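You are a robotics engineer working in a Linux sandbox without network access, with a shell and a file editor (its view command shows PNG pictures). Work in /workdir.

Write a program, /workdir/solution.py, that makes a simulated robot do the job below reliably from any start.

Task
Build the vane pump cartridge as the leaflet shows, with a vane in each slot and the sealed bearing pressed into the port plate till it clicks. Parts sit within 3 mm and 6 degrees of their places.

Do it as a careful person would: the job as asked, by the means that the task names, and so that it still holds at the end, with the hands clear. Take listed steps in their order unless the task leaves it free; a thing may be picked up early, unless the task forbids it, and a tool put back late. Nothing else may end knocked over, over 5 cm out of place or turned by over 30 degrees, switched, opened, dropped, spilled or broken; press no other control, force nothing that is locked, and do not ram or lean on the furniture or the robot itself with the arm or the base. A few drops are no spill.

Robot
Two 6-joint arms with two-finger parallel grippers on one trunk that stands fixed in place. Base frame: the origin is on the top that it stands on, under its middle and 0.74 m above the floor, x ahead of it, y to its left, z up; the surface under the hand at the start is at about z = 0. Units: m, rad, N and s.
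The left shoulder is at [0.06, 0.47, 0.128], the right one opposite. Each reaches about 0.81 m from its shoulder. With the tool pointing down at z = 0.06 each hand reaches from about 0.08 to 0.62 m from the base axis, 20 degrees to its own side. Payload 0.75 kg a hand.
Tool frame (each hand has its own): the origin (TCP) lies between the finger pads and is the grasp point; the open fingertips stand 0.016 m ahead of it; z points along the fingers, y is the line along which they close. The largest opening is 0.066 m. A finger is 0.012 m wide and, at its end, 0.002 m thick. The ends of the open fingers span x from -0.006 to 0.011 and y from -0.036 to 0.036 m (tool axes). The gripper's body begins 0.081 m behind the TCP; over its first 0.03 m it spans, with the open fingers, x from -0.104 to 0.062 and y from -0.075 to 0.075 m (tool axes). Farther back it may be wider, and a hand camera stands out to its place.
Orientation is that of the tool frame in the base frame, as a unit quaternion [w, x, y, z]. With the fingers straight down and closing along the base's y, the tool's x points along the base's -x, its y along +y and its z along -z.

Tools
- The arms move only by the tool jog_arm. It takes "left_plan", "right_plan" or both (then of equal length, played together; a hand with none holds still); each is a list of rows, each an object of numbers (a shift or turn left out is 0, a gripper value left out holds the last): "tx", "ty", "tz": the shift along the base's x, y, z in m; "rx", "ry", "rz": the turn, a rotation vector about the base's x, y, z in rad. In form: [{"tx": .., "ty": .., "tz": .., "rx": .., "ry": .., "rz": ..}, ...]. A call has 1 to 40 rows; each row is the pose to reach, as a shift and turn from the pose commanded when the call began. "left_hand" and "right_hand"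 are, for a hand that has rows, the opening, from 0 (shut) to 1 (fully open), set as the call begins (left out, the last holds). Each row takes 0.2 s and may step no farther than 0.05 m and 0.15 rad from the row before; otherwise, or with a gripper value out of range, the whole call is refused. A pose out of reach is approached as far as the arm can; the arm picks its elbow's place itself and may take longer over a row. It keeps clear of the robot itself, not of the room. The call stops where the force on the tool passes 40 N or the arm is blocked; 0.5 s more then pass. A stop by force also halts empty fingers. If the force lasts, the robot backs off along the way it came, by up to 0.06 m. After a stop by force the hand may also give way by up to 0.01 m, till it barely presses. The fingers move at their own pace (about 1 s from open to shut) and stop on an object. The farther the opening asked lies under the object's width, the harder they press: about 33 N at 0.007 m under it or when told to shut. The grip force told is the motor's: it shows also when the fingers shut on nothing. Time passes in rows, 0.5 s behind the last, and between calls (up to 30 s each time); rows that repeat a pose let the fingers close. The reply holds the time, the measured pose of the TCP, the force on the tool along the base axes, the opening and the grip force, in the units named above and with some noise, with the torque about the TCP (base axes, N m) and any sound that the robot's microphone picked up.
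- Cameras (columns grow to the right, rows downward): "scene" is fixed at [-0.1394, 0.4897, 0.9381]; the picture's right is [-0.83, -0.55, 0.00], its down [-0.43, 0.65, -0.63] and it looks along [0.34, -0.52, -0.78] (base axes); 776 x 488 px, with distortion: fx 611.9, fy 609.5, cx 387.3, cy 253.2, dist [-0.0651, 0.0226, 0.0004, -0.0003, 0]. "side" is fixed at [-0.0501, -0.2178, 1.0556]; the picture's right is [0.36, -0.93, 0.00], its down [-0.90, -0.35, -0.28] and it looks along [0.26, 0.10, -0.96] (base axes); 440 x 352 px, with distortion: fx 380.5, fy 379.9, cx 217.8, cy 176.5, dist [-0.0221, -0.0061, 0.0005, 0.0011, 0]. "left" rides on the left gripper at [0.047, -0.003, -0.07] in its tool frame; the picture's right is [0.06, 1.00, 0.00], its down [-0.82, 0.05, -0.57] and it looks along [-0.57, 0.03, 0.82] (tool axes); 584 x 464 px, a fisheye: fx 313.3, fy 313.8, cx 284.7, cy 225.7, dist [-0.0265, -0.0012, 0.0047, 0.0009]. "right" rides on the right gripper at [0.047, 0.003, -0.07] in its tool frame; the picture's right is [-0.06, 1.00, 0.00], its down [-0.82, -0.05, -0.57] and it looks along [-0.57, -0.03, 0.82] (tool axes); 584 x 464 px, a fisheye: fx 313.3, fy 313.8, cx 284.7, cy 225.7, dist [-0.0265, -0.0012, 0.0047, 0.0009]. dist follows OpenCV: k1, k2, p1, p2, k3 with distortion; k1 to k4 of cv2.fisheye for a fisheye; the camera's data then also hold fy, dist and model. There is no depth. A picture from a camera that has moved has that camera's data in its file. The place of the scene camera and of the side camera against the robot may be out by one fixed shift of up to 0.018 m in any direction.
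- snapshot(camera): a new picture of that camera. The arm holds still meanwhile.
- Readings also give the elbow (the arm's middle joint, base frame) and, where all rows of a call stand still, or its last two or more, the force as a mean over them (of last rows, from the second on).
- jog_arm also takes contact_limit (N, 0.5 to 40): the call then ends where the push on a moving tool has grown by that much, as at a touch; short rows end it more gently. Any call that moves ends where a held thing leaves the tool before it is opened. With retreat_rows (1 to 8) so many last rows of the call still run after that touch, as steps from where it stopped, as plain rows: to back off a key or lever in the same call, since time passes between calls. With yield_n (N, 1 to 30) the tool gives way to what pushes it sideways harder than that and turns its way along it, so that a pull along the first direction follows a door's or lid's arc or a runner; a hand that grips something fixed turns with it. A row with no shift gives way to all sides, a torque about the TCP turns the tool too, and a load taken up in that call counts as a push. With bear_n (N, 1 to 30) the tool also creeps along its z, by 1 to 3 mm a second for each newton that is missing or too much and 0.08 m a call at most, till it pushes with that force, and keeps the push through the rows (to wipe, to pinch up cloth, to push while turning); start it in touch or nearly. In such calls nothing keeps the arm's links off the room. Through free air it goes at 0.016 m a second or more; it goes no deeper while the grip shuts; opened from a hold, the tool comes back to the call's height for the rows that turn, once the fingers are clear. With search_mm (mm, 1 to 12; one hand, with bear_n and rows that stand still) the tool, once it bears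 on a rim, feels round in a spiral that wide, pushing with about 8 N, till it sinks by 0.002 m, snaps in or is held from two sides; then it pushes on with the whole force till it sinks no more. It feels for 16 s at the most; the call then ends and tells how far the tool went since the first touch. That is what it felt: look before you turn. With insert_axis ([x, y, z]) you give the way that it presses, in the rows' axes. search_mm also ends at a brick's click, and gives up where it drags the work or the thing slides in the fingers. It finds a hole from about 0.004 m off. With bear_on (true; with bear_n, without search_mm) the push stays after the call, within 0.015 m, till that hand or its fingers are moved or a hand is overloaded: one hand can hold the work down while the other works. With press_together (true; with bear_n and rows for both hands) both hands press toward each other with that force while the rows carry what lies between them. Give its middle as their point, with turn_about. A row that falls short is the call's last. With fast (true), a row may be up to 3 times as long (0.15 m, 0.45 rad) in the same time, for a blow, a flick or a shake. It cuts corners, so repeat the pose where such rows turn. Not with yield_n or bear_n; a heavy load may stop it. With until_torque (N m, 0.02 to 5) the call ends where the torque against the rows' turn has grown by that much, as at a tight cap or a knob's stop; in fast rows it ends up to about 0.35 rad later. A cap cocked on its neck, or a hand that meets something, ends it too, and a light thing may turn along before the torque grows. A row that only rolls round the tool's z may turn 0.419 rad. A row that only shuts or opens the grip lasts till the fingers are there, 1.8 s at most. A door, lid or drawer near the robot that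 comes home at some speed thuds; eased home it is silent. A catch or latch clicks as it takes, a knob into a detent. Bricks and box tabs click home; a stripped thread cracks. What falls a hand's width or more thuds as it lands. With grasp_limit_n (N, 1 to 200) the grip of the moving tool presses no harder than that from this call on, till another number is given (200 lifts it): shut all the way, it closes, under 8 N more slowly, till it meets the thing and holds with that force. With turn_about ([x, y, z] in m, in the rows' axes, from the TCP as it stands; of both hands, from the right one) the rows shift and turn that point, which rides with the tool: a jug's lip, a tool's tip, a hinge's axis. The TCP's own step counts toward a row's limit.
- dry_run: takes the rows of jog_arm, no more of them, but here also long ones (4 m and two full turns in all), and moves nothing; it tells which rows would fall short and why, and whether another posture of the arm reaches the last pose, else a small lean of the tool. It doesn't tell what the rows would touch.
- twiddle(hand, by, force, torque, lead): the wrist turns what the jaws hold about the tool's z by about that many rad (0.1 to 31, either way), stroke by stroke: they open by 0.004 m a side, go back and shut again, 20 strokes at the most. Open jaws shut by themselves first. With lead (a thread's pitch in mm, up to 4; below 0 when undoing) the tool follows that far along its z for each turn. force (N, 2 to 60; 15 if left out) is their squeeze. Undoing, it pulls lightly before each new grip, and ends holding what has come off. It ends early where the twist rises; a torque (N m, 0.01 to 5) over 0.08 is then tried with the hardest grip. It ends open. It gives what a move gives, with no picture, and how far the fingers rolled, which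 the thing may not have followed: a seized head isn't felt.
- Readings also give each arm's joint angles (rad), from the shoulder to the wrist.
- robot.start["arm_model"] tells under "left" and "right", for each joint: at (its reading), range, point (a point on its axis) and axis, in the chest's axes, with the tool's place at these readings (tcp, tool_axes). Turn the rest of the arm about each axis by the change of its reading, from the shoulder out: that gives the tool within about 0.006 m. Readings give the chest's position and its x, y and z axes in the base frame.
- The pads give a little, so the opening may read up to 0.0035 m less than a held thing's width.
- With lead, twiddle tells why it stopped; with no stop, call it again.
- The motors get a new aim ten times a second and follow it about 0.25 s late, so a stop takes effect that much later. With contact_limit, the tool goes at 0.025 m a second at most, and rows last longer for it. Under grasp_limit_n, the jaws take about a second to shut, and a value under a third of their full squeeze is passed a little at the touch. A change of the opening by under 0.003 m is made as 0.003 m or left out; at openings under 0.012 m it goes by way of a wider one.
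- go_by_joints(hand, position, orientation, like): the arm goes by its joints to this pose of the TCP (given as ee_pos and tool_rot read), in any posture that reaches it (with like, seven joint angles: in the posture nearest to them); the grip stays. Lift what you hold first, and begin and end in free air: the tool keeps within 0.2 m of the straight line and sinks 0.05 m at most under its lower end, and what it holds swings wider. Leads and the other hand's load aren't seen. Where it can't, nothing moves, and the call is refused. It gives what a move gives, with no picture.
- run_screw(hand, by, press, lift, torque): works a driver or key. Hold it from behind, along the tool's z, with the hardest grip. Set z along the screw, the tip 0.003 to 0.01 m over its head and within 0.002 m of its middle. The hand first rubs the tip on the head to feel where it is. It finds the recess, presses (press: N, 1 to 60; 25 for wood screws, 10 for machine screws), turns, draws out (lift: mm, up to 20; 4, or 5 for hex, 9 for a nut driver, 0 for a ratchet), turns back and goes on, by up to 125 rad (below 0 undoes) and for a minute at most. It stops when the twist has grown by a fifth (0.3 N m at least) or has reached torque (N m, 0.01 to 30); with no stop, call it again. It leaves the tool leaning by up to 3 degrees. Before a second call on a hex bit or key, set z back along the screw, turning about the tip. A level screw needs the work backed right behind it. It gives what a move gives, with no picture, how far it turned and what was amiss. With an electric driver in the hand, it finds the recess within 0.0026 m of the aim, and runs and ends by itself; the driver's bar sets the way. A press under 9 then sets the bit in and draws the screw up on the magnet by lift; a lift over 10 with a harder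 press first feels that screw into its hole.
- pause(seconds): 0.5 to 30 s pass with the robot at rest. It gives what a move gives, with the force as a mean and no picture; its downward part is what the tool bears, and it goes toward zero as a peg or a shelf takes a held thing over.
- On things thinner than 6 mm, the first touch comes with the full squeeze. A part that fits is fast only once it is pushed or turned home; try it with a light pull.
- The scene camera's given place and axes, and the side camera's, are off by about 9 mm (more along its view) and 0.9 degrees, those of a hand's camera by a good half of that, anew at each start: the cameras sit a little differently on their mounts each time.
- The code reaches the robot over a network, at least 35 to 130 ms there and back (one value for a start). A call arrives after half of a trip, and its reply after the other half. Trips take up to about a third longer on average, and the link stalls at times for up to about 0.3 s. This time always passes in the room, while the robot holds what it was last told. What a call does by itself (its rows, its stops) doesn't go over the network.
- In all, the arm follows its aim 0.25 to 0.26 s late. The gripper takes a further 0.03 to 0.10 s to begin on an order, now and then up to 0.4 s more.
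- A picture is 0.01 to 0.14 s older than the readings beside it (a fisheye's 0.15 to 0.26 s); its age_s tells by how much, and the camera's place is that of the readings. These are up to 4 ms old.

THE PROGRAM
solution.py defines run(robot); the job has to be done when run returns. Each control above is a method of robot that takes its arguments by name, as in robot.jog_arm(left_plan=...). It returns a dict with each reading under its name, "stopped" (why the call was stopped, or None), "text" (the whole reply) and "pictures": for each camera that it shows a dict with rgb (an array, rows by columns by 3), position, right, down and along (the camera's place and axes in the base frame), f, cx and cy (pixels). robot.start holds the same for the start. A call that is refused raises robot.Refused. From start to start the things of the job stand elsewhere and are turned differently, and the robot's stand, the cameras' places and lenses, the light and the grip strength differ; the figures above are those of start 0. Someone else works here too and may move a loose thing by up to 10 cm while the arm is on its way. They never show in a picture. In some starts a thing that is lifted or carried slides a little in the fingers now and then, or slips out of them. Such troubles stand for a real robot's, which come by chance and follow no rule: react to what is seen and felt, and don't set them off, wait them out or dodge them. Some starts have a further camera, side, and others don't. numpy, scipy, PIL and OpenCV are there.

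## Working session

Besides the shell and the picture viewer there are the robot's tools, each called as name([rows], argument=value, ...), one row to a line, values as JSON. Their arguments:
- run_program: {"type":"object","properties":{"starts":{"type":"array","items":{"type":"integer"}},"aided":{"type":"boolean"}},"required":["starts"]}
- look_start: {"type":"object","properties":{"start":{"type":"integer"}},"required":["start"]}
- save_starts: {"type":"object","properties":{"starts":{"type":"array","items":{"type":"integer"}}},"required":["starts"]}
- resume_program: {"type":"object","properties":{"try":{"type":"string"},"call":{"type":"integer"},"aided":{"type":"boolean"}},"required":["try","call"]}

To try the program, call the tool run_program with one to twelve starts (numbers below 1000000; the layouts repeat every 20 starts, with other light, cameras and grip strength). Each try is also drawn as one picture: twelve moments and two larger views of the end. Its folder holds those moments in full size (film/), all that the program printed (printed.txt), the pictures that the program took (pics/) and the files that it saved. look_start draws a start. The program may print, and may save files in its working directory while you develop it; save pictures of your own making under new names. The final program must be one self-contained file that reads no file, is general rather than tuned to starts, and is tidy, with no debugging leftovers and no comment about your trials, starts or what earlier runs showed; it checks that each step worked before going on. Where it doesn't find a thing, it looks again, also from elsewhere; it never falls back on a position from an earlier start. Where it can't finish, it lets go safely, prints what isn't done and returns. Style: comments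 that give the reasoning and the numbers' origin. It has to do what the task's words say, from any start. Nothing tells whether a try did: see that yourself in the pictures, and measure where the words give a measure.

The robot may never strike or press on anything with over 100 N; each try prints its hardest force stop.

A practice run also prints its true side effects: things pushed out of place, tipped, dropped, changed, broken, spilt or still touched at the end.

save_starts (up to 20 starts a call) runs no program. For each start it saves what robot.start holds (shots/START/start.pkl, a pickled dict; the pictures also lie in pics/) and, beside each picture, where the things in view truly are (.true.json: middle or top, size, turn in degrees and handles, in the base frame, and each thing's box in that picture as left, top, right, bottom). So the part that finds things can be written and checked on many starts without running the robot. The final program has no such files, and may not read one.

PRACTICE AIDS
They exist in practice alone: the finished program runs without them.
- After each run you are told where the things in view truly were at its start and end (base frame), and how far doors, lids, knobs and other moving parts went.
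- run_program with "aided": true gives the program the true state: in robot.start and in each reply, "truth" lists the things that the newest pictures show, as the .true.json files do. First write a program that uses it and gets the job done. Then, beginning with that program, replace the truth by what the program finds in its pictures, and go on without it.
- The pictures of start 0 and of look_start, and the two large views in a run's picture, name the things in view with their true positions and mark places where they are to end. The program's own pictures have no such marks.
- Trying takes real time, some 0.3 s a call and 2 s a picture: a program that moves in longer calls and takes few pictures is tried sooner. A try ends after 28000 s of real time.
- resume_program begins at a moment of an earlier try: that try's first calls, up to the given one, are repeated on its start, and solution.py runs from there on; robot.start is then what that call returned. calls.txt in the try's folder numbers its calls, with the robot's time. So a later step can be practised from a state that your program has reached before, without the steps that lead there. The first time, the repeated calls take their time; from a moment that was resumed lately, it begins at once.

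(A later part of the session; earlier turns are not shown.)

```bash
cd /workdir; cat dev/p3_arm.py
```

```text
# --------------------------------------------------------------------------------------
# The arms
# --------------------------------------------------------------------------------------

# Link sizes and joint ranges as robot.start["arm_model"] gives them.
UPPER_ARM, ELBOW_OFFSET, FOREARM, HAND = 0.3, 0.05955, 0.3, 0.1998
FULL_REACH = np.hypot(UPPER_ARM, ELBOW_OFFSET) + FOREARM
JOINT_LOW = np.array([-3.054, -1.815, 0.035, -3.054, -1.833, -3.054])
JOINT_HIGH = np.array([3.054, 1.222, 3.107, 3.054, 2.199, 3.054])
# A joint's reading falls short of its command by the sag under the arm's weight and by half
# its friction band; both measured by coming to one pose from either side (degrees, a joint;
# SAG and BAND_GROWTH per N m).
SAG = np.array([0, 0.155, 0.19, 0, 0, 0]) * DEG
BAND = np.array([0.19, 0.21, 0.21, 0.16, 0.08, 0.32]) * DEG
BAND_GROWTH = np.array([0, 0.063, 0.063, 0, 0, 0]) * DEG
MAX_OPENING = 66.0
TIP = np.array([2.6, 0, 16]) * MM                 # the middle of the fingers' ends, in the tool's frame
PADS = shift(*TIP - [0, 0, 7 * MM])               # the middle of what they grip with
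DOWN = pose(np.diag([-1.0, 1.0, -1.0]))           # fingers down, the camera looking along +x


class Setback(Exception):
    """A step went wrong in a way that starting it afresh may mend."""


class Unfinished(Exception):
    """The job can't be finished."""


def turn_y(a):
    c, s = np.cos(a), np.sin(a)
    return np.array([[c, 0, s], [0, 1, 0], [-s, 0, c]])


def turn_z(a):
    c, s = np.cos(a), np.sin(a)
    return np.array([[c, -s, 0], [s, c, 0], [0, 0, 1]])


def off_the_mast(T, distance=0.2):
    """T moved out to that distance from the mast; at 0.2 m the hand can turn freely."""
    return shift(*(T[:2, 3] * max(min(distance, 0.2) / norm(T[:2, 3]) - 1, 0))) @ T


class Arm:
    """One arm with its gripper and camera.  Poses are true ones, as far as calibrated."""

    def __init__(self, robot, side):
        self.robot, self.side = robot, side
        self.sense = 1 if side == "right" else -1          # the left arm's upright axes are mirrored
        self.shoulder = np.array([0.06, -0.47 * self.sense, 0.128])
        self.reply = robot.start
        self.aim = self.read_pose()                        # the pose last commanded
        self.errors = np.zeros(16)                         # see joint_errors and tool_at
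        self.mount = inverse(self.aim) @ View(robot.start["pictures"][side]).T
        self.heard = ""
        self.wanted = self.q                               # the joint readings last asked for
        self.heading = np.zeros(6)                         # the way each joint last turned, -1 to 1
        self.lead, self.landings = np.zeros(6), 0          # what landing here has shown the command to lack
        self.intent, self.snags = self.aim, []             # where it is to work, and where that has failed

    # ---- kinematics

    def links(self, q):
        """Joint places, joint axes and the tool's pose at joint angles q."""
        base = turn_z(self.sense * q[0])
        fore = base @ turn_y(q[1] + q[2])
        rolled = fore @ turn_z(self.sense * q[3])
        hand = rolled @ turn_y(q[4])
        elbow = self.shoulder + base @ turn_y(q[1]) @ [ELBOW_OFFSET, 0, UPPER_ARM]
        wrist = elbow + FOREARM * fore[:, 2]
        axes = [self.sense * UP, base[:, 1], base[:, 1], self.sense * fore[:, 2], rolled[:, 1], self.sense * hand[:, 2]]
        return (np.array([self.shoulder, self.shoulder, elbow, wrist, wrist, wrist]), np.array(axes),
                pose(hand @ turn_z(self.sense * q[5]), wrist + HAND * hand[:, 2]))

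    def forward(self, q):
        return self.links(q)[2]

    def stretch(self, T):
        return norm(T[:3, 3] - HAND * T[:3, 2] - self.shoulder)

    def backward(self, T):
        """The joint angles for a tool pose, elbow up; out of reach, those that come nearest."""
        wrist = T[:3, 3] - HAND * T[:3, 2] - self.shoulder
        upper, d = FULL_REACH - FOREARM, min(norm(wrist), FULL_REACH - 0.002)
        bend = np.arccos((d * d - upper ** 2 - FOREARM ** 2) / (2 * upper * FOREARM))
        kink = np.arctan2(ELBOW_OFFSET, UPPER_ARM)
        lift = (np.arctan2(np.hypot(*wrist[:2]), wrist[2]) - kink
                - np.arctan2(FOREARM * np.sin(bend), upper + FOREARM * np.cos(bend)))
        swing = np.arctan2(wrist[1], wrist[0])
        R = (turn_z(swing) @ turn_y(lift + bend + kink)).T @ T[:3, :3]
        return np.array([self.sense * swing, lift, bend + kink, self.sense * np.arctan2(R[1, 2], R[0, 2]),
                         np.arccos(np.clip(R[2, 2], -1, 1)), self.sense * np.arctan2(R[2, 1], -R[2, 0])])

    def weight_torques(self, q):
        """Guessed at 0.8 kg a link; the factors fitted to these torques make up for the guess."""
        places, axes, tool = self.links(q)
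        middles = [(places[1] + places[2]) / 2, (places[2] + places[3]) / 2, (places[3] + tool[:3, 3]) / 2]
        torques = np.zeros(6)
        for j, first in ((1, 0), (2, 1), (3, 2), (4, 2)):
            lever = sum(middles[first:]) - (3 - first) * places[j]
            torques[j] = 0.8 * 9.81 * (lever[0] * axes[j, 1] - lever[1] * axes[j, 0])
        return torques

    def joint_errors(self, q, errors):
        """True minus read joint angles: an offset each, and four joints' give under the weight."""
        return errors[:6] + np.r_[0, errors[6:10], 0] * self.weight_torques(q)

    def tool_at(self, q, errors=None):
        errors = self.errors if errors is None else errors
        return self.forward(q + self.joint_errors(q, errors)) @ twist(errors[10:])

    def joints_for(self, T):
        """The readings at which the tool is truly at T."""
        q = self.backward(T @ inverse(twist(self.errors[10:])))
        return q - self.joint_errors(q - self.joint_errors(q, self.errors), self.errors)

    def reaches(self, T):
        """Whether T is in reach, with room for corrections and away from a straight wrist."""
        if self.stretch(T) > FULL_REACH - 0.008:
            return False
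        q = self.joints_for(T)
        return bool(np.all(q > JOINT_LOW + 0.1) and np.all(q < JOINT_HIGH - 0.1) and q[4] > 0.35 and q[2] > 0.5)

    def pulled_in(self, T):
        """T, or if it is out of reach the nearest pose at its height that is not."""
        for _ in range(3):              # the wrist bends only so far
            q = self.backward(T)
            T = pose(rot(min(JOINT_HIGH[4] - 0.12 - q[4], 0) * self.links(q)[1][4]) @ T[:3, :3], T[:3, 3])
        wrist = T[:3, 3] - HAND * T[:3, 2] - self.shoulder
        keep = np.sqrt(max((FULL_REACH - 0.014) ** 2 - wrist[2] ** 2, 0.01)) / norm(wrist[:2])
        return shift(*(min(keep - 1, 0) * wrist[:2])) @ T

    def raised(self, T, height):
        """T, higher by that much (m), as far as the arm can."""
        T = shift(z=height) @ T
        return T if self.reaches(T) else self.pulled_in(T)

    # ---- readings

    def receive(self, reply):
        self.reply = reply
        self.heard += str(reply.get("heard", ""))

    def read_pose(self):
        w, x, y, z = self.reply[self.side + "_tool_rot"]
        return pose(Rotation.from_quat([x, y, z, w]).as_matrix(), self.reply[self.side + "_ee_pos"])

    @property
    def q(self):
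        return self.backward(self.read_pose())

    @property
    def tool(self):
        return self.tool_at(self.q)

    @property
    def opening(self):
        return self.reply[self.side + "_grip_width"] / MM

    # ---- moving

    def take_command(self):
        """Commands the present pose outright, as rows only count from the last command."""
        self.aim = self.read_pose()
        try:
            self.receive(self.robot.go_by_joints(
                hand=self.side, position=self.reply[self.side + "_ee_pos"],
                orientation=self.reply[self.side + "_tool_rot"], like=self.reply[self.side + "_joint angles"]))
        except self.robot.Refused:
            pass                        # the command is then the pose that was reached, to some millimetres
        self.wanted = self.q

    def call(self, aims, **options):
        """One jog_arm through the given commanded poses; tells why, if it ended early."""
        rows = [dict(zip(("tx", "ty", "tz", "rx", "ry", "rz"),
                         map(float, np.r_[T[:3, 3] - self.aim[:3, 3], rotvec(T @ inverse(self.aim))]))) for T in aims]
        try:
            self.receive(self.robot.jog_arm(**{self.side + "_plan": rows}, **options))
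        except self.robot.Refused as refusal:
            raise Setback(refusal) from None
        self.aim = aims[-1]
        stopped = self.reply["stopped"] or next((key for key in self.reply if "out of reach" in key), None)
        if stopped:
            self.take_command()
        return stopped

    def command_for(self, q):
        """The pose to command so that the joints come to read q."""
        self.heading = np.clip(self.heading + (q - self.wanted) / (0.15 * DEG), -1, 1)
        self.wanted = q
        torques = self.weight_torques(q)
        return self.forward(q - SAG * torques + (BAND + BAND_GROWTH * abs(torques)) * self.heading + self.lead)

    def follow(self, path, hold=1):
        """Goes through the joint readings in path, one a row."""
        aims = [self.aim]
        for q in path:
            a, b = aims[-1], self.command_for(q)
            n = int(max(norm(b[:3, 3] - a[:3, 3]) / 0.048, norm(rotvec(b @ inverse(a))) / 0.145)) + 1
            aims += [blend(a, b, (k + 1) / n) for k in range(n)]
        aims = aims[1:] + aims[-1:] * hold
        while aims:
            # A row's turn is counted from the call's start and has to stay under half a turn.
            n = next((k for k, T in enumerate(aims[:40]) if norm(rotvec(T @ inverse(self.aim))) > 2.9), 40)
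            stopped = self.call(aims[:n])
            if stopped:
                raise Setback(stopped)
            aims = aims[n:]

    @property
    def target(self):
        return self.tool_at(self.wanted)

    def swing(self, a, b, step):
        """Joint readings from pose a to b, starting and ending gently, clear of the mast.  The
        hand turns about the upright, so what it holds stays level, and that way round in which
        the last joint has room."""
        qa, qb = self.joints_for(a), self.joints_for(b)
        yaws = [np.arctan2(-T[0, 1], T[1, 1]) for T in (a, b)]
        turn = self.sense * ((qb - qa)[0] - (qb - qa)[5])
        turn += wrap(yaws[1] - yaws[0] - turn)
        leans = [spin(-yaw) @ T for yaw, T in zip(yaws, (a, b))]
        n = int(1.5 * max(norm(b[:3, 3] - a[:3, 3]) / step, abs(qb - qa).max() / min(0.16, 6 * step))) + 1
        path = []
        for t in np.arange(1, n) / n:
            t = t * t * (3 - 2 * t)
            T = spin(yaws[0] + t * turn) @ blend(*leans, t)
            T[:3, 3] = a[:3, 3] + t * (b[:3, 3] - a[:3, 3])
            q = self.joints_for(self.pulled_in(off_the_mast(T, min(norm(a[:2, 3]), norm(b[:2, 3])))))
            even = qa[5] + t * (qb[5] - qa[5])
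            path.append(np.r_[q[:5], np.clip(even + wrap(q[5] - even), -2.98, 2.98)])
        return path + [qb]

    def move(self, *goals, step=0.04, hold=2):
        """Goes through the goals at up to step metres a row."""
        poses = [self.target, *goals]
        self.lead, self.landings = np.zeros(6), 0
        self.follow([q for a, b in zip(poses, poses[1:]) if norm(untwist(inverse(a) @ b)) > 1e-4
                     for q in self.swing(a, b, step)] or [self.wanted], hold)

    def travel(self, goal, height, step=0.04):
        """Goes to goal with the fingertips at that height or more on the way."""
        ends = [self.raised(T, max(height - apply(T, TIP)[2], 0)) for T in (self.target, goal)]
        self.move(ends[0], off_the_mast(ends[0]), off_the_mast(ends[1]), ends[1], goal, step=step)

    def straight(self, a, b):
        """Joint readings from a to b in even rows of about 4 mm: the arm follows these
        smoothly, while it ignores much shorter ones or jumps at them."""
        n = max(round(norm(b[:3, 3] - a[:3, 3]) / 0.004), 1)
        return [self.joints_for(blend(a, b, (k + 1) / n)) for k in range(n)]

    def glide(self, dz, hold=1):
        """Goes straight up by dz (mm), or down."""
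        self.follow(self.straight(self.target, shift(z=dz * MM) @ self.target), hold)

    def lag(self):
        """How far (mm) the hand is above where it is wanted."""
        return (self.tool - self.target)[2, 3] / MM

    def sink(self, depth, give=8):
        """Goes down by depth (mm), or till it is held up by give (mm).  The arm pushes with
        about 2 N for each millimetre that it is held up."""
        free = self.lag()
        while depth > 1 and self.lag() - free < give:
            step = min(depth if depth < 11 else 8, give + 3 - max(self.lag() - free, 0))
            depth -= step
            self.glide(-step)
            log('  sink %.1f lag %.1f' % (step, self.lag() - free), (self.tool - self.target)[:2, 3] / MM, self.reply[self.side + '_force'])

    def feel(self):
        """Feels round for the hole that the held part has just missed, and follows it down."""
        if not self.call([self.aim] * 2, bear_n=5, search_mm=4, insert_axis=[0, 0, -1]):
            self.take_command()         # the search has moved the command, by an unknown amount

    def rise(self, height):
        """Takes the push off, and goes up by height (mm) from where the hand is."""
        top = self.target[2, 3] + (height + max(self.lag(), 0)) * MM

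        def go():
            way = top - self.target[2, 3]
            self.follow([self.joints_for(self.raised(self.target, z)) for z in np.linspace(0, way, max(round(way / 0.004), 1) + 1)[1:]], hold=0)

        try:
            go()
        except Setback:             # coming off a thing that was pressed counts as losing it
            go()

    def land(self, T, rise):
        """Comes down on T from rise (mm) above it.

        Friction makes small corrections hit or miss, but the same approach ends about 0.5 mm
        from the same place.  So each correction is a new landing, the joints that rest on the way
        down coming from one side each time.
        """
        top, here = shift(z=rise * MM) @ T, self.target
        up = shift(z=max(top[2, 3] - here[2, 3], 0)) @ here
        q = self.joints_for(top)
        hook = [q - t * np.array([1.0, 0, 0, 0.6, 0, 1.5]) * DEG for t in (1, 1, 0.5, 0, 0)]
        path = self.swing(here, up, 0.015) if up[2, 3] > here[2, 3] else []
        if norm(untwist(inverse(up) @ top) / UNITS) > 6:
            path += self.swing(up, top, 0.02)
        self.follow(path + hook + self.straight(top, T), hold=2)
        log('  land', self.landings, (self.tool - T)[:3, 3] / MM)
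        if norm((self.tool - T)[:3, 3]) > 0.012:
            self.take_command()
            raise Setback("something is in the hand's way")
        # The lead is the mean of what the landings lacked; load and friction make up to 1.5 degrees.
        self.landings += 1
        self.lead = np.clip(self.lead + (self.wanted - self.q) / (self.landings + 0.2), -1.5 * DEG, 1.5 * DEG)

    def grip(self, opening, rows=6):
        """Sets the opening (mm), the arm holding still."""
        self.call([self.aim] * rows, **{self.side + "_hand": float(np.clip(opening / MAX_OPENING, 0, 1))})

    # ---- looking

    def facing(self, point, yaw, lean, distance, angle=21 * DEG):
        """The tool pose from which the camera sees the point at that distance, and at that
        angle from the tool's axis.  At 21 degrees the picture is clearest of the fingers."""
        R = (spin(yaw) @ pitch(lean) @ DOWN)[:3, :3]
        return pose(R, point - R @ (distance * np.array([-np.sin(angle), 0, np.cos(angle)]) + self.mount[:3, 3]))

    def look(self):
        """A picture from the hand's camera, with the fingers masked."""
        view = View(self.robot.snapshot(camera=self.side)["pictures"][self.side])
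        view.q, view.opening = self.q, self.opening
        view.arm, view.T = self, self.tool @ self.mount
        view.free = self.unhidden(view)
        return view

    def unhidden(self, view):
        """False on the fingers, and outside the lens's circle."""
        hidden = np.zeros((view.h, view.w), np.uint8)
        for s in (1, -1):
            corners = (np.array(FINGER) + [0, 1.023 * view.opening / 2, 0]) * [1, s, 1] * MM
            for hull in (corners[:8], corners[4:]):
                between = np.concatenate([hull[:, None] * t + hull[None] * (1 - t) for t in (0.2, 0.5, 1)]).reshape(-1, 3)
                uv = view.project(apply(inverse(self.mount), between))
                cv2.fillConvexPoly(hidden, cv2.convexHull(np.round(uv).astype(np.int32)), 1)
        v, u = np.ogrid[:view.h, :view.w]
        hidden[np.hypot(u - view.c[0], v - view.c[1]) > 322] = 1
        return cv2.dilate(hidden, cv2.getStructuringElement(cv2.MORPH_ELLIPSE, (7, 7))) == 0

    def find_mount(self):
        """Measures where the camera sits from the open fingers' outlines.  The given place is
        off by up to about 12 mm, the given direction by half a degree."""
        view = View(self.robot.snapshot(camera=self.side)["pictures"][self.side])
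        view.T = self.mount
        fingers = finger_model(self.opening)
        guesses = [pose(None, d * MM * self.mount[:3, 2]) for d in range(-16, 17, 4)]
        found = fit_best(view, fingers, guesses, (6, 6, 6, 0.3, 0.3, 0.3), 45)
        if found.score > 0.6:
            self.mount = inverse(found.T) @ self.mount
        return found.score > 0.6


# A finger's corners (mm; x, y from its inner face at the tip, z): at the tip, at the foot of
# the knuckle, and at its root.
FINGER = [(-2.4, 0, 16), (7.7, 0, 16), (7.7, 2.2, 16), (-2.4, 2.2, 16),
          (-14, 3, -17), (14.3, 3, -17), (14.3, 16.7, -17), (-14, 16.7, -17),
          (22, 3, -30), (24, 29, -26), (-34, 8, -70), (15, 4, -70), (15, 30, -70), (-34, 30, -70)]
```

```bash
cd /workdir; cat dev/p4_survey.py dev/p5_plan.py
```

```text
# --------------------------------------------------------------------------------------
# Finding the things, and calibrating the arms on them
# --------------------------------------------------------------------------------------

# How far the entries of Arm.errors are expected to lie from zero: joint offsets, the give of
# four joints (per N m), and the tool's own place.
ERROR_SPREAD = np.r_[np.full(6, 2 * DEG), np.array([0.3, 0.3, 1, 1]) * DEG, np.full(3, 3 * MM), np.full(3, 0.5 * DEG)]


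FAINT, SURE = 0.2, 0.55         # merits of a search: look-alikes reach 0.4, the things themselves 0.7 to 2


def guesses_round(model, T):
    """T and its turns about the model's axis that a search on the plan can't tell from it."""
    if model.disc:
        return turned(T, model.period, 7.5)
    return [T, T @ spin(np.pi / 2)] if model is FIXTURE else [T]


def agreed(views, model, T, others, slack):
    """Fits a guess in the nearest views that show much of it; the best fit comes first."""
    fits = []
    for view in sorted(views, key=lambda v: norm(v.T[:3, 3] - T[:3, 3])):
        P, _, _ = visible_edges(view, model, T, others)
        if len(P) > 0.4 * len(model.outline(apply(inverse(T), view.T[:3, 3]) / MM)) and norm(view.T[:3, 3] - T[:3, 3]) < 0.55 and len(fits) < 4:
            fits.append(fit_roughly(view, model, [T] if fits else guesses_round(model, T), others, slack))
            T = fits[0].T
    return sorted(fits, key=lambda f: -f.score)


def fit_roughly(view, model, guesses, others, slack):
    """slack: 1 where the arm is calibrated (good to 8 mm and 2 degrees), 3 before that."""
    tipped = tilt_of(guesses[0]) > 15 * DEG             # which way, the search tells only roughly
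    spread = slack * np.array([8, 8, 6, 2 + 3 * tipped, 2 + 3 * tipped, 3])
    found = fit_best(view, model, guesses, spread, round(5000 * slack * MM / norm(view.T[:3, 3] - guesses[0][:3, 3])), others)
    return fit(view, model, found.T, spread, others, reach=10 if slack > 1 else 6) if slack > 1 or tipped else found


def black_patches(view, others):
    """Where the view has black patches of a vane's size: for each, a point on its line of sight
    and that line's direction.  The point is at the height of the face that the patch lies on."""
    black = ((view.blackness(view.channels[..., 0]) > 0.8) & view.free).astype(np.float32)
    response = cv2.GaussianBlur(black, (0, 0), 3.5) - cv2.GaussianBlur(black, (0, 0), 13)
    eye, patches = view.T[:3, 3], []
    while response.max() > 0.2 and len(patches) < 24:
        at = cv2.minMaxLoc(response)[3]
        cv2.circle(response, at, 14, 0, -1)
        ray = view.T[:3, :3] @ view.ray(at)
        if ray[2] > -0.55:                  # too far off, or beyond the bench
            continue
        ray /= -ray[2]
        # A vane's middle is about 7 mm over what it lies on.
        trail = eye + ray * (eye[2] - np.arange(90, 6, -1)[:, None] * MM)
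        lands = np.any([model.solid(apply(inverse(T), trail - 7.5 * MM * UP) / MM) for model, T in others if model.solid], 0)
        middle = trail[lands.argmax() if lands.any() else -1]
        if all(norm(middle[:2] - T[:2, 3]) > {VANE: 0.012, MAST: 0.06, FOOT: 0.11}.get(model, 0) for model, T in others):
            patches.append((middle + 7 * MM * ray, ray))
    return patches


def likely_places(view, model, others, fallen):
    """Lists of (score, pose), one for each way in which the thing may lie: on the bench and, if
    it may have fallen, on the other things."""
    if isinstance(model, Vane):
        slid = [max((slide(view, model, T, 8) for T in turned(shift(*foot - model.middle[2] * (ray + UP)), np.pi, 15)),
                    key=lambda f: f.score) for foot, ray in black_patches(view, others)]
        return [[(f.score, f.T) for f in slid]]
    plan = view.plan()
    covered = [plan.under(other, T) for other, T in others]
    free = np.ones(plan.x.shape, bool) & ~np.any(covered, 0)
    lists = [plan.search(model, rest, free) for rest in model.rests]
    if fallen:
        lists += [[place for (other, T), cells in zip(others, covered) if cells.any() for height in other.ledges
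                   for place in plan.search(model, shift(z=T[2, 3] + height * MM) @ rest, cells)] for rest in model.rests]
    return lists


def merit_of(model, fits):
    """The sum of the scores over what chance gives, so that a look-alike that fits from one side
    only loses.  A hole may have a vane's outline, but is not as black; the ring, the plate and
    the bearing have outlines in common, but only the plate is brass."""
    merit = 0
    for f in fits:
        colour = 1
        if isinstance(model, Vane):
            inside = f.view.colours(f.T, model.middle / MM + model.high * [[-0.5, 0, 0.2], [0, 0, 0.3], [0.5, 0, 0.2]])
            colour = f.view.blackness(inside.mean(1).max(initial=0))
        elif model.disc and (f.view.brassiness(f.T, model.top[:, :3] * [0.85, 0.85, 1]) > 0.6) != (model is PLATE):
            colour = 0.5
        merit += colour * f.score - 0.4
    return merit


def search(views, model, others=(), slack=1, fallen=False, guesses=()):
    """The merit of the likeliest place of a thing, and its fits there, best first.  A merit
    under FAINT means that the thing isn't in the views."""
    places = list(guesses)
    for lists in zip(*(likely_places(view, model, others, fallen) for view in views)):
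        tried = []
        for _, T in sorted(sum(lists, []), key=lambda place: -place[0]):
            if len(tried) < 3 and all(norm(T[:3, 3] - t[:3, 3]) > 0.02 for t in tried):
                tried.append(T)
        places += tried
    best = (0, [])
    for T in places:
        fits = agreed(views, model, T, others, slack)
        log('    %s merit %.2f' % (model.name, merit_of(model, fits)), T[:3, 3] / MM, fits and fits[0].T[:3, 3] / MM, ['%.2f' % f.score for f in fits])
        # A fit has found something else if it has left the height of its guess by more than the
        # arm can err, or has come to lie on a like thing that is known.
        if fits and abs((fits[0].T - T)[2, 3]) < 0.018 * slack and all(
                norm((fits[0].T - known)[:2, 3]) > 0.009 for other, known in others if other.name == model.name):
            best = max(best, (merit_of(model, fits), fits), key=lambda rated: rated[0])
    return best


def rack_places(rack):
    return [rack @ shift((k - 2.5) * RACK_PITCH * MM, 0, RACK_FLOOR * MM) @ spin(np.pi / 2) for k in range(6)]


def slot_is_filled(view, T):
    """Whether there is a vane at T in a view from straight above: an empty slot shows the brass
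    plate under it."""
    points = list(product(np.linspace(0, 5.5, 6), (-1.2, 0, 1.2), [VANE_H]))
    log('   slot', len(view.colours(T, points)), 'brassy %.2f' % view.brassiness(T, points))
    return len(view.colours(T, points)) > 12 and view.brassiness(T, points) < 0.25


def faces_are_clear(view, fixture, rotor):
    """Whether, seen from straight above, nothing lies on the ring and the rotor or leans out of a
    slot.  Within 1.5 mm a vane's edge changes the brightness nearly fourfold, a reflection on
    the steel less than twofold."""
    paths = ([(fixture, arc(36.5, DECK + RING_H, 190, span=(a + 15, a + 165))) for a in (0, 180)]
             + [(rotor, arc(22, ROTOR_FACE, 24, span=(a + 14, a + 46))) for a in range(0, 360, 60)]
             + [(rotor, arc(10.3, ROTOR_FACE, 130))])
    greys = [np.log(view.colours(T, path).mean(1) + 15) for T, path in paths]
    log('   faces', np.array([abs(grey[3:] - grey[:-3]).max(initial=0) for grey in greys]))
    return all(abs(grey[3:] - grey[:-3]).max(initial=0) < np.log(2.2) for grey in greys)


def find_leaflet(views):
    """The leaflet's pose to about 12 mm: where it is brighter inside its outline than outside."""
    up = LEAFLET_SLOPE / norm(LEAFLET_SLOPE)
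    rim = [(t * LEAFLET_SLOPE + [0, y, 0], up * (1 - 2 * t)) for t in (0, 1) for y in np.linspace(-190, 190, 6)]
    rim += [(t * LEAFLET_SLOPE + [0, 210 * s, 0], np.array([0, -s, 0])) for t in (0.1, 0.35, 0.6, 0.85) for s in (1, -1)]
    pairs = np.array([[point + s * 12 * inward for point, inward in rim] for s in (1, -1)]) * MM
    spots = np.stack(np.meshgrid(np.arange(0.35, 0.75, 0.012), np.arange(-0.5, 0.5, 0.012), 0), -1).reshape(-1, 3)
    yaws = np.arange(-30, 31, 3) * DEG
    score = np.zeros((len(yaws), len(spots)))
    for view in views:
        paper = cv2.morphologyEx(view.channels[..., 0], cv2.MORPH_CLOSE, np.ones((7, 7)))      # without the print
        for k, yaw in enumerate(yaws):
            P = apply(inverse(view.T), apply(spin(yaw), pairs)[:, :, None] + spots).astype(np.float32)
            uv = view.project(P).astype(np.float32)
            inner, outer = (cv2.remap(paper, at[..., 0], at[..., 1], cv2.INTER_NEAREST) + 1 for at in uv)
            score[k] += (np.clip(inner / outer - 1, -0.25, 0.25) * view.sees(uv).all(0)).sum(0)
    k, j = np.unravel_index(score.argmax(), score.shape)
    log('leaflet', score.max(), spots[j], yaws[k] / DEG)
    return pose(None, spots[j]) @ spin(yaws[k])


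def calibrate(arms, sightings):
    """Fits both arms' errors so that each thing stands flat on the bench, in one place for
    all views.  sightings: for each model, its fits."""
    terms = []
    for k, (model, fits) in enumerate(sightings.items()):
        for f in fits:
            R, p = f.seen[:3, :3], f.seen[:3, 3]
            apart = yaw_of(fits[0].T) - yaw_of(f.T)
            seen = f.seen @ spin(apart - wrap(apart, model.period))
            carry = np.block([[R, np.cross(p, R.T).T], [np.zeros((3, 3)), R]])
            # On top of the fit's own scatter: play in the joints, and 0.4 % of the distance.
            scatter = carry @ np.linalg.inv(f.information) @ carry.T + np.diag((UNITS * np.repeat([0.3, 0.12], 3)) ** 2)
            scatter[:3, :3] += np.outer(p, p) * 0.004 ** 2
            terms.append((k, f.view, seen, np.linalg.inv(np.linalg.cholesky(scatter))))
    views = {view for _, view, _, _ in terms}
    first = np.array([[*fits[0].T[:2, 3], yaw_of(fits[0].T)] for fits in sightings.values()])

    def unpack(x):
        return dict(zip(arms, x[:32].reshape(2, 16) * ERROR_SPREAD)), first + x[32:].reshape(-1, 3) * 0.01

    def misfit(x):
        errors, places = unpack(x)
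        cameras = {view: view.arm.tool_at(view.q, errors[view.arm]) @ view.arm.mount for view in views}
        things = [inverse(shift(*p[:2]) @ spin(p[2])) for p in places]
        return np.concatenate([x[:32]] + [W @ untwist(seen @ things[k] @ cameras[view]) for k, view, seen, W in terms])

    start = np.r_[np.concatenate([arm.errors / ERROR_SPREAD for arm in arms]), np.zeros(first.size)]
    solved = least_squares(misfit, start, loss="soft_l1", f_scale=2.0, max_nfev=15)
    errors, places = unpack(solved.x)
    log('calibrated', len(terms), 'rms %.2f' % np.sqrt(np.mean(solved.fun[32:] ** 2)), 'prior %.1f' % (solved.fun[:32] ** 2).sum())
    for arm in arms:
        arm.errors = errors[arm]
    return {model: shift(*p[:2]) @ spin(p[2]) for model, p in zip(sightings, places)}


# --------------------------------------------------------------------------------------
# Choosing the arm and the grasp
# --------------------------------------------------------------------------------------

PICK_RISE = 45          # mm: the hand comes down on a part from this high
# The corners of the gripper's body and of its camera (in the tool's frame).
HAND_CORNERS = np.array([(x, s * y, z) for x, y, z in ((-104, 75, -81), (62, 75, -81), (65, 25, -58), (78, 25, -77))
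                         for s in (1, -1)]) * MM


class Thing:
    def __init__(self, model, T):
        self.model, self.T = model, T
        self.handled = False            # once it has been in the fingers, it may have fallen anywhere


class Grasp:
    """A way to hold a part (mm and degrees in the part's frame).

    The fingers close across width at the point at, their tips down to the height floor, and
    stand gap clear of it on either side when open.  The hand is turned by yaw, and leans about
    its closing line: towards its camera for a lean below zero.
    """

    def __init__(self, at, floor, width, gap, yaw, lean, cost):
        height = floor + 7 * np.cos(lean * DEG) + 5 * abs(np.sin(lean * DEG))
        self.tool = shift(at[0] * MM, at[1] * MM, height * MM) @ spin(yaw * DEG) @ pitch(lean * DEG) @ DOWN @ inverse(PADS)
        self.width, self.opening, self.cost = width, width + 2 * gap, cost


def hand_clearance(points, opening):
    """How far (mm) the nearest of the points (m, in the tool's frame) is from the hand.  The
    body and the camera get 8 mm extra, for the arm's errors of angle."""
    x, y, back = points[:, 0] / MM, abs(points[:, 1]) / MM, 16 - points[:, 2] / MM
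    out = y - opening / 2
    fingers = np.max([-back, -2.4 - 0.36 * back - x, x - np.interp(back, [0, 33, 42], [7.7, 14.3, 24]),
                      0.09 * np.minimum(back, 40) - out, out - np.interp(back, [0, 33, 42], [2.2, 16.7, 30])], 0)
    body = np.max([97 - back, -104 - x, x - 62, y - 75], 0) - 8
    camera = np.max([72 - back, 25 - x, x - 78, y - 32], 0) - 8
    return np.min([fingers, body, camera], initial=99)


def all_grasps():
    leans = [(lean, (lean / 20) ** 2) for lean in (-42, -35, -28, -20, -10, 0, 10, 20, 30)]
    around = range(0, 360, 15)
    grasps = {model: [Grasp((0, 0), floor, width, gap, yaw, lean, cost) for yaw in around for lean, cost in leans]
              for model, floor, width, gap in ((ROTOR, 48, 12, 10), (BEARING, 3, 28, 8))}
    # The plate is taken by its boss, best where no fingertip can catch in a port.
    grasps[PLATE] = [Grasp((0, 0), PLATE_H + 1.5, 36, 7, yaw, lean, cost + 2 * (15 < yaw % 180 < 65))
                     for yaw in around for lean, cost in leans]
    # The ring is wider than the hand opens, so it is taken by its wall, best where both of
    # the wall's faces are parallel: on the axes of its oval bore.
    grasps[RING] = []
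    for a in np.array(around) * DEG:
        at = (42 + bore(a)) / 2 * np.array([np.cos(a), np.sin(a)])
        grasps[RING] += [Grasp(at, 5, 42 - bore(a), 8, a / DEG + side, lean, 2 * cost + 2 * abs(np.sin(2 * a)))
                         for side in (90, -90) for lean, cost in leans]
    grasps = {model: [g for g in some if hand_clearance(apply(inverse(g.tool), model.cloud), g.opening) > 1]
              for model, some in grasps.items()}
    # A vane's +x side goes outwards: with the camera there, and leaning that way, the shaft
    # neither hides the slot nor meets the fingers.  They open no wider than they must, for the pins.
    grasps[VANE] = [Grasp((0, 0), 14, VANE_T, 4, 180, lean, ((lean + 12) / 15) ** 2) for lean in range(-35, 21, 5)]
    for model in FALLEN:
        grasps[model] = [fallen_grasp(model, 0, lean, cost) for lean, cost in leans]
    return grasps


def fallen_grasp(model, x, lean, cost):
    """The fingertips go down to the bench beside a vane that lies on its face."""
    return Grasp((x, 0), max(model.high[2] - 10, 0), 2 * model.high[1], 4, 0, lean, cost)


GRASPS = all_grasps()
# To stand a vane up, the hand takes it by one end leaning back by 38 degrees, and sets it down
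# leaning forward by 52: so the body first, and then the camera, stay 12 mm off the bench.
RIGHTING = {model: [fallen_grasp(model, 7, 38, 0)] for model in FALLEN}
# The fingertips, 22 mm apart, stand on the bearing's outer race, on either side of the shaft.
PRESSES = [Grasp((0, 0), BEARING_H, 22, 0, yaw, lean, (lean / 6) ** 2) for yaw in range(0, 360, 15) for lean in (-15, -8, 0, 8)]


def room_for(tool, openings, cloud):
    """How far (mm) the hand is from the nearest point of the cloud."""
    near = apply(inverse(tool), cloud[np.linalg.norm(cloud - tool[:3, 3], axis=1) < 0.25])
    return min(hand_clearance(near, opening) for opening in openings)


def strain(arm, tool, grasp, rise, cloud):
    """The cost of working at that tool pose and up to rise (mm) above; infinite if the arm
    can't, or if the hand would meet the bench or a point of the cloud.  As the hand comes
    straight down, its closing line has to be about level."""
    top = shift(z=rise * MM) @ tool
    lowest = apply(tool, HAND_CORNERS)[:, 2].min() / MM
    if lowest < 8 or abs(tool[2, 1]) > 0.16 or not (arm.reaches(top) and arm.reaches(tool)):
        return np.inf
    room = room_for(tool, (grasp.width, grasp.opening), cloud)
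    if room < -1:                       # up to that, the cloud's own errors may be to blame
        return np.inf
    # A nearly straight elbow or wrist follows less well, and what has failed may fail again.
    snags = sum(norm((T - tool)[:3, 3]) < 0.02 and norm(rotvec(inverse(T) @ tool)) < 20 * DEG for T in arm.snags)
    return ((max(arm.stretch(top) - 0.55, 0) / 0.02) ** 2 + 8 * max(0.7 - arm.joints_for(tool)[4], 0)
            + 0.5 * max(6 - room, 0) + 4 * max(1 - room, 0) + 0.3 * max(25 - lowest, 0) + 3 * snags ** 2)


def alike(model, T):
    """The poses in which a part looks as it does in T."""
    return [T @ spin(a) for a in np.arange(0, 2 * np.pi - 1e-6, model.period or 15 * DEG)]


class Way:
    """An arm's way to carry a part from the pose start to the pose end."""

    def __init__(self, arm, grasp, start, end, cost):
        self.arm, self.grasp, self.start, self.end, self.cost = arm, grasp, start, end, cost


def holds(arms, grasps, poses, rise, cloud):
    """All (cost, arm, grasp, pose) that are possible at one of the poses, cheapest first."""
    tried = [(g.cost + strain(arm, T @ g.tool, g, rise, cloud), arm, g, T) for arm in arms for g in grasps for T in poses]
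    return sorted((h for h in tried if h[0] < np.inf), key=lambda h: h[0])


def direct_way(model, start, endings, cloud):
    """The cheapest way from start to one of the endings (see holds) in one grasp, or None."""
    best = None
    for cost, arm, grasp, end in endings:
        if best and cost >= best.cost - 0.3:
            break
        for T in alike(model, start):
            total = cost + strain(arm, T @ grasp.tool, grasp, PICK_RISE, cloud)
            if total < (best.cost if best else np.inf):
                best = Way(arm, grasp, T, end, total)
    return best


def way_to_the_bench(model, beginnings, endings, spots, cloud):
    """The way from one of the beginnings to one of the spots from which there is a direct way
    on to one of the endings, or None."""
    best = None
    for extra, spot in spots if beginnings and endings else ():
        if best and extra >= best.cost - beginnings[0][0] - endings[0][0] - 1:
            break
        for end in turned(spot, 2 * np.pi, 30):
            first = min(((cost + strain(arm, end @ g.tool, g, PICK_RISE, cloud), arm, g, T) for cost, arm, g, T in beginnings[:3]),
                        key=lambda h: h[0])
            onward = first[0] < np.inf and direct_way(model, end, endings[:3], cloud)
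            if onward and extra + first[0] + onward.cost < (best.cost if best else np.inf):
                best = Way(*first[1:], end, extra + first[0] + onward.cost)
    return best


def free_spots(model, things, near):
    """Free places on the bench for a part, with their cost, cheapest first."""
    taken = np.vstack([apply(t.T, t.model.cloud) for t in things])[:, :2]
    spots = []
    for x, y in product(np.arange(0.12, 0.46, 0.02), np.arange(-0.36, 0.37, 0.02)):
        room = np.linalg.norm(taken - [x, y], axis=1).min() - model.high[0] * MM
        if room > 0.035 and not any(t.model.covers(apply(inverse(t.T), [x, y, 0]) / MM) for t in things):
            spots.append((10 * norm(near[:2] - [x, y]) + 50 * max(0.06 - room, 0), shift(x, y)))
    return sorted(spots, key=lambda s: s[0])
```

```bash
cd /workdir; sed -n 1,330p dev/p6_job.py
```

```text
# --------------------------------------------------------------------------------------
# The job
# --------------------------------------------------------------------------------------

ORDER = [RING, ROTOR] + [VANE] * 6 + [PLATE, BEARING]          # as on the leaflet
CARRY = 0.125           # things travel this high: the finished cartridge is 104 mm tall
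DETOUR = 3              # the cost (see strain) of setting a part down and taking it afresh
PATIENCE = 20           # steps that one part may take; with nothing amiss it takes two or three
# Where the right hand looks over the bench from: x, y, and its yaw and lean in degrees.
STATIONS = [(0.28, -0.44, 90, 0), (0.28, -0.27, 90, 0), (0.2, -0.16, 15, -20), (0.28, -0.1, 90, 0)]
# The places that it looks at more closely for what those looks have missed.
NOOKS = [(0.42, -0.08), (0.16, -0.1), (0.48, -0.32), (0.24, -0.36)]
# How it looks at a place: degrees aside of the arm's heading, lean, distance.
ROUND = [(0, 0, 0.25), (50, 0, 0.25), (-50, 0, 0.25)]
ROUND_FIXTURE = [(45, -4, 0.22), (0, 6, 0.2), (-45, -4, 0.22), (0, -29, 0.25)]


class Seat:
    """Where a part goes (mm).

    height: of its underside over the bench when it is home.  From there: entry, where it
    meets its fit; caught, from where it slides home by itself; release, where it is let go;
    rest, where it then stays; clear, from where on it may swing.  push: how far the command
    goes on past the release, to seat it.  slack: how far it may be off when it enters (mm and
    degrees), well within the chamfers.
    """

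    def __init__(self, height, entry, caught, release, rest, clear, push, slack):
        self.height, self.entry, self.caught, self.release, self.rest = height, entry, caught, release, rest
        self.clear, self.push, self.slack = clear, push, np.array(slack)


SEATS = {
    RING: Seat(DECK, PIN_TOP - DECK, 20, 0, 0, 68, 3, (0.7, 0.7, 3, 1.2, 1.2, 0.9)),
    ROTOR: Seat(DECK - STUB, RING_H, 7, 0, 0, 57, 3, (0.8, 0.8, 3, 1.2, 1.2, 2)),
    VANE: Seat(DECK, RING_H, 18, 13, 0, 67, 0, (0.9, 0.7, 2.5, 1.2, 2, 1.5)),
    PLATE: Seat(DECK + RING_H, SHAFT_TOP - ROTOR_FACE, 7, 0, 0, 67, 3, (0.7, 0.7, 3, 1.2, 1.2, 0.9)),
    BEARING: Seat(DECK + RING_H + SEAT_FLOOR, SHAFT_TOP - ROTOR_FACE - SEAT_FLOOR, 9, 4, 1, 53, 0, (0.6, 0.6, 3, 1.2, 1.2, 99)),
}


def carry_along(things, T):
    """Moves a group of things so that the first one is at T."""
    change = T @ inverse(things[0].T)
    for thing in things:
        thing.T = rigid(change @ thing.T)


class Hold:
    """A part in the fingers.  T is its pose in the tool's frame, as last measured; gripped is
    the one that the next measurement starts from."""

    def __init__(self, arm, grasp, thing):
        self.arm, self.grasp, self.thing = arm, grasp, thing
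        self.T = self.gripped = shift(y=-self.off_centre(thing.T)) @ inverse(arm.tool) @ thing.T

    def off_centre(self, place):
        """How far a part at that place is from midway between the fingers, where they bring it."""
        return (inverse(self.arm.tool) @ place @ self.grasp.tool)[1, 3]

    @property
    def place(self):
        return self.arm.tool @ self.T

    def tool_for(self, place):
        return place @ inverse(self.T)

    def check(self):
        if self.arm.opening < self.grasp.width - 3.5:          # the pads give by up to that much
            raise Setback(f"the {self.thing.model.name} has slipped out")

    def measure(self, view):
        """Finds the part in the fingers: it may have slid down there, or swung about the pads."""
        self.check()
        model, tool = self.thing.model, self.arm.tool
        expected = tool @ self.gripped
        if len(visible_edges(view, model, expected)[0]) < 25:       # the fingers hide it
            return

        def worth(f):
            """A move has to fit better than none, and can't be one through a finger."""
            return f.score * (abs(self.off_centre(f.T)) < 0.003) - 8 * norm((f.T - expected)[:3, 3])

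        found = max((fit_best(view, model, [shift(z=-slid * MM) @ expected], (0.7, 0.8, 2.5, 1.5, 2.5, 1.5), reach)
                     for slid, reach in ((0, 5), (0, 24), (5, 10), (10, 10))), key=worth)
        if worth(found) < 0.55:
            swung = [tool @ PADS @ pitch(a * DEG) @ inverse(PADS) @ self.gripped for a in range(-30, 31, 6)]
            wide = fit_best(view, model, swung, (1.5, 1.5, 4, 4, 4, 4), 24)
            log('  wide %.2f %.2f' % (found.score, wide.score))
            found = wide if worth(wide) > worth(found) + 0.1 else found
        log('  held', model.name, 'score %.2f n %d' % (found.score, found.count), untwist(inverse(self.place) @ found.T) / UNITS, 'w %.1f y %.1f' % (view.opening, self.off_centre(found.T) / MM))
        show(view, model, found.T)
        if found.score < 0.3:
            raise Setback(f"the {model.name} has turned in the fingers")
        if found.score > 0.5:
            self.T = rigid(inverse(tool) @ found.T)
            if norm(untwist(inverse(self.gripped) @ self.T) / UNITS) > 5:
                self.gripped = self.T


class Job:
    def __init__(self, robot):
        self.arms = [Arm(robot, side) for side in ("right", "left")]
        self.busy = None                # the arm that is out over the bench
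        self.hold = None                # what it holds
        self.things = []                # all whose place is known
        self.stack = []                 # of these, the fixture and what is seated on it
        self.racked = []                # and the rack with the vanes still in it
        self.missing = []               # groups of things that have to be found again

    def thing(self, model):
        return next(t for t in self.things if t.model is model)

    def others(self, *but):
        return [(t.model, t.T) for t in self.things if t not in but]

    def cloud(self, *but):
        return np.vstack([np.empty((0, 3))] + [apply(T, model.cloud) for model, T in self.others(*but)])

    def spots(self, thing):
        return free_spots(thing.model, [t for t in self.things if t is not thing], self.stack[0].T[:3, 3])

    def lose(self, things):
        self.things = [t for t in self.things if t not in things]
        self.missing.append(things)

    # ---- the arms take turns

    def park(self, arm):
        arm.travel(shift(0.3, arm.shoulder[1], 0.27) @ DOWN, 0.2)

    def use(self, arm):
        if self.busy not in (None, arm):
            self.park(self.busy)
        self.busy = arm

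    # ---- looking round

    def sweep(self, arm):
        self.use(arm)
        arm.grip(MAX_OPENING)
        views = []
        for x, y, yaw, lean in STATIONS:
            arm.travel(shift(x, y * arm.sense, 0.28) @ spin(yaw * arm.sense * DEG) @ pitch(lean * DEG) @ DOWN, 0.2)
            views.append(arm.look())
        return views

    def circle(self, point, arm=None, sides=ROUND):
        """Views of a point from several sides, by the nearer arm if none is given."""
        arm = arm or min(self.arms, key=lambda a: norm(a.shoulder - point))
        self.use(arm)
        arm.grip(MAX_OPENING)
        heading, cloud, views = np.arctan2(*(point - arm.shoulder)[1::-1]), self.cloud(), []
        for aside, lean, distance in sides:
            # Leaning further, and from further back, the hand reaches what is far off.
            poses = [arm.facing(point, heading + arm.sense * aside * DEG, (lean - more) * DEG, distance + 0.002 * more)
                     for more in range(0, 50, 5)]
            goal = next((T for T in poses if arm.reaches(T) and T[2, 3] > 0.135 and room_for(T, [MAX_OPENING], cloud) > 20), None)
            if goal is not None:
                arm.travel(goal, CARRY)
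                views.append(arm.look())
        return views

    def looks(self, arms):
        """Set after set of views of the bench, for as long as they are asked for."""
        for arm in arms:
            yield self.sweep(arm)
        for arm, (x, y) in product(arms, NOOKS):
            yield self.circle(np.array([x, y * arm.sense, 0]), arm)

    def survey(self):
        """Calibrates the arms on the fixture and finds all things."""
        self.things = [Thing(MAST, np.eye(4))] + [Thing(FOOT, shift(*arm.shoulder[:2])) for arm in self.arms]
        self.missing = []
        # The arms may start close together over the middle, so both draw back first.
        for arm in self.arms:
            arm.take_command()
            self.park(arm)
            if not any(arm.find_mount() for _ in range(3)):
                raise Setback(f"the {arm.side} camera does not show its fingers")
            log('mount', arm.mount[:3, 3] / MM)
        views, sightings = [], {FIXTURE: []}
        for arm in self.arms:
            for own in self.looks([arm]):
                views += own
                merit, fits = search(own, FIXTURE, slack=3)
                if merit > SURE:
                    break
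            else:
                raise Unfinished("the fixture is nowhere to be seen")
            # These views are from the postures in which the arm will work.
            close = self.circle(np.r_[fits[0].T[:2, 3], DECK * MM], arm, ROUND_FIXTURE)
            fits += [fit_roughly(view, FIXTURE, [fits[0].T], (), 3) for view in close]
            sightings[FIXTURE] += [f for f in fits if f.score > 0.6]

        def recalibrate():
            places = calibrate(self.arms, sightings)
            for view in {*views, *(f.view for fits in sightings.values() for f in fits)}:
                view.stand_at(view.arm.tool_at(view.q) @ view.arm.mount)
            return places

        fixture = Thing(FIXTURE, recalibrate()[FIXTURE])
        self.things += [fixture, Thing(LEAFLET, find_leaflet(views))]
        # The ring's outline also fits the plate, so the plate is taken out of the search first.
        best, unseen = {}, []
        for model in (RACK, BLOCK, PLATE, RING, ROTOR, BEARING):
            merit, fits = search(views, model, self.others())
            if merit > SURE:
                best[model] = fits[0]
                self.things.append(Thing(model, fits[0].T))
                if model not in (ROTOR, BEARING) and fits[0].score > 0.6:
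                    sightings[model] = [f for f in fits if f.score > 0.6]
            elif model is not BLOCK:            # which is only in the way
                unseen.append(Thing(model, fits[0].T if merit > FAINT else shift(0.3)))
        places = {**{model: levelled(f.T) for model, f in best.items()}, **recalibrate()}
        for thing in self.things:
            thing.T = places.get(thing.model, thing.T)
            log(thing.model.name, untwist(thing.T) / UNITS)
        self.things += unseen
        rack = self.thing(RACK)
        self.racked = [rack] + sorted((Thing(VANE, T) for T in rack_places(rack.T)), key=lambda t: t.T[1, 3])
        self.things += self.racked[1:]
        for thing in unseen:
            self.lose(self.racked if thing is rack else [thing])
        self.stack = [fixture]

    def find(self, group):
        """Looks for a thing where it was last, and then all over the bench."""
        thing = group[0]
        if self.inspect(thing):
            return
        kinds = [VANE, *FALLEN] if isinstance(thing.model, Vane) else [thing.model]
        last = thing.T
        guesses = {thing.model: [last, shift(z=-last[2, 3]) @ last]}
        if VANE in kinds:
            guesses[VANE] = guesses.get(VANE, []) + [T for T in rack_places(self.racked[0].T)
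                                                     if all(norm(T[:3, 3] - t.T[:3, 3]) > 0.01 for t in self.racked[1:])]

        def likeliest(views):
            return max(((*search(views, model, self.others(), fallen=thing.handled, guesses=guesses.get(model, ())), model)
                        for model in kinds), key=lambda found: found[0])

        for views in chain([self.circle(last[:3, 3] * [1, 1, 0])], self.looks(sorted(self.arms, key=lambda a: a is not self.busy))):
            merit, fits, model = likeliest(views)
            if FAINT < merit < 2 * SURE:
                merit, fits, model = likeliest(self.circle(fits[0].T[:3, 3]) + [fits[0].view])
            if merit > SURE:
                break
        else:
            raise Unfinished(f"the {thing.model.name} is nowhere to be seen")
        log('=== found', model.name, model.high, 'merit %.2f' % merit, untwist(fits[0].T) / UNITS)
        for f in fits: show(f.view, model, f.T, self.others())
        thing.model = model
        carry_along(group, min(alike(model, levelled(fits[0].T)), key=lambda T: norm(rotvec(inverse(last) @ T))))
        self.missing.remove(group)
        self.things += group

    # ---- measuring close up

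    def sight(self, view, things, spread, reach, hidden_by=(), least=0.3):
        """Measures where a thing, or a group of them, stands now; False if it isn't there.

        A thing in its place scores 0.35 in the poorest light, the bare bench under 0.1.
        """
        first = things[0]
        model = Group(things) if len(things) > 1 else first.model
        others = [(other, T) for other, T in self.others(*things) if norm(T[:2, 3] - first.T[:2, 3]) < 0.2] + list(hidden_by)
        found = fit_best(view, model, [levelled(first.T)], spread, reach, others)
        log('  sight', first.model.name, len(things), 'score %.2f n %d' % (found.score, found.count), untwist(inverse(first.T) @ found.T) / UNITS, 'tilt %.1f' % (tilt_of(found.T) / DEG))
        show(view, model, found.T, others)
        if found.score < least or found.count < 20:
            return False
        carry_along(things, found.T)
        return True

    def sight_rotor(self, view, hidden_by=()):
        """Measures how the seated rotor, which is free to turn, stands now."""
        turning = self.stack[2:]
        T, others = levelled(turning[0].T), self.others(turning[0]) + list(hidden_by)
        fits = [fit(view, ROTOR, T @ spin(a * DEG), (0.4, 0.4, 0.2, 0.1, 0.1, 2), others, reach=4) for a in (0, -6, 6)]
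        # A wider turn has to show on a good part of the rotor.
        found = max(fits, key=lambda f: f.score - (0.05 + 15 / (f.count + 1)) * (f is not fits[0]))
        log('  rotor', ['%.2f' % f.score for f in fits], 'n %d' % found.count, untwist(inverse(turning[0].T) @ found.T) / UNITS)
        show(view, ROTOR, found.T, others)
        if found.score > 0.45 and found.count >= 20:
            carry_along(turning, found.T)

    def homes(self, model):
        """The poses in which a part of that kind sits in a seat that is still empty."""
        if model is VANE:
            slots = [T @ shift(VANE_R * MM, 0, STUB * MM) for T in alike(ROTOR, self.thing(ROTOR).T)]
            return [T for T in slots if all(norm(T[:3, 3] - t.T[:3, 3]) > 0.01 for t in self.stack if t.model is VANE)]
        # On the leaflet the rotor's slots stand at 30 degrees to the line of the pins.
        return [self.stack[0].T @ shift(z=SEATS[model].height * MM) @ spin(30 * DEG if model is ROTOR else 0)]

    def inspect(self, thing):
        """If the part that is due was last seen over a seat, looks down on it; if it sits there,
        it joins the stack."""
        model, arm = thing.model, self.busy

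        def home():
            return min(self.homes(model), key=lambda T: norm(T[:2, 3] - thing.T[:2, 3]))

        if model is not self.due or norm(home()[:2, 3] - thing.T[:2, 3]) > 0.015:
            return False
        top, cloud = np.r_[self.stack[0].T[:2, 3], (DECK + RING_H) * MM], self.cloud()
        poses = [arm.facing(top, yaw * DEG, lean * DEG, 0.16, lean * DEG) for yaw in range(0, 360, 15) for lean in (15, 25, 35)]
        poses = [T for T in poses if arm.reaches(T) and room_for(T, [MAX_OPENING], cloud) > 15]
        if not poses:
            self.use(next(other for other in self.arms if other is not arm))
            raise Setback("the hand can't look down on the fixture")
        arm.travel(min(poses, key=lambda T: norm(arm.joints_for(T) - arm.q)), CARRY)
        arm.grip(MAX_OPENING)
        view = arm.look()
        if not self.sight(view, self.stack, (3, 3, 3, 0.7, 0.7, 1.5), 14, [(model, home())]):
            raise Setback("the fixture is not to be seen")
        if model is VANE:
            self.sight_rotor(view)
            seen = Thing(model, home())
            seated = slot_is_filled(view, seen.T) and faces_are_clear(view, self.stack[0].T, self.thing(ROTOR).T)
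        else:
            seen = Thing(model, home() @ shift(z=SEATS[model].rest * MM))
            # From above, chamfers make a part look up to 3 mm lower than it is.
            seated = (self.sight(view, [seen], (1, 1, 4, 1.5, 1.5, 3), 5, least=0.45)
                      and np.all(abs(untwist(shift(z=2 * MM) @ inverse(home()) @ seen.T) / UNITS)
                                 < (3, 3, 4.6, 4, 4, 8 if model.period else 180)))
        log(' seated', seated, untwist(inverse(home()) @ seen.T) / UNITS)
        if seated:
```

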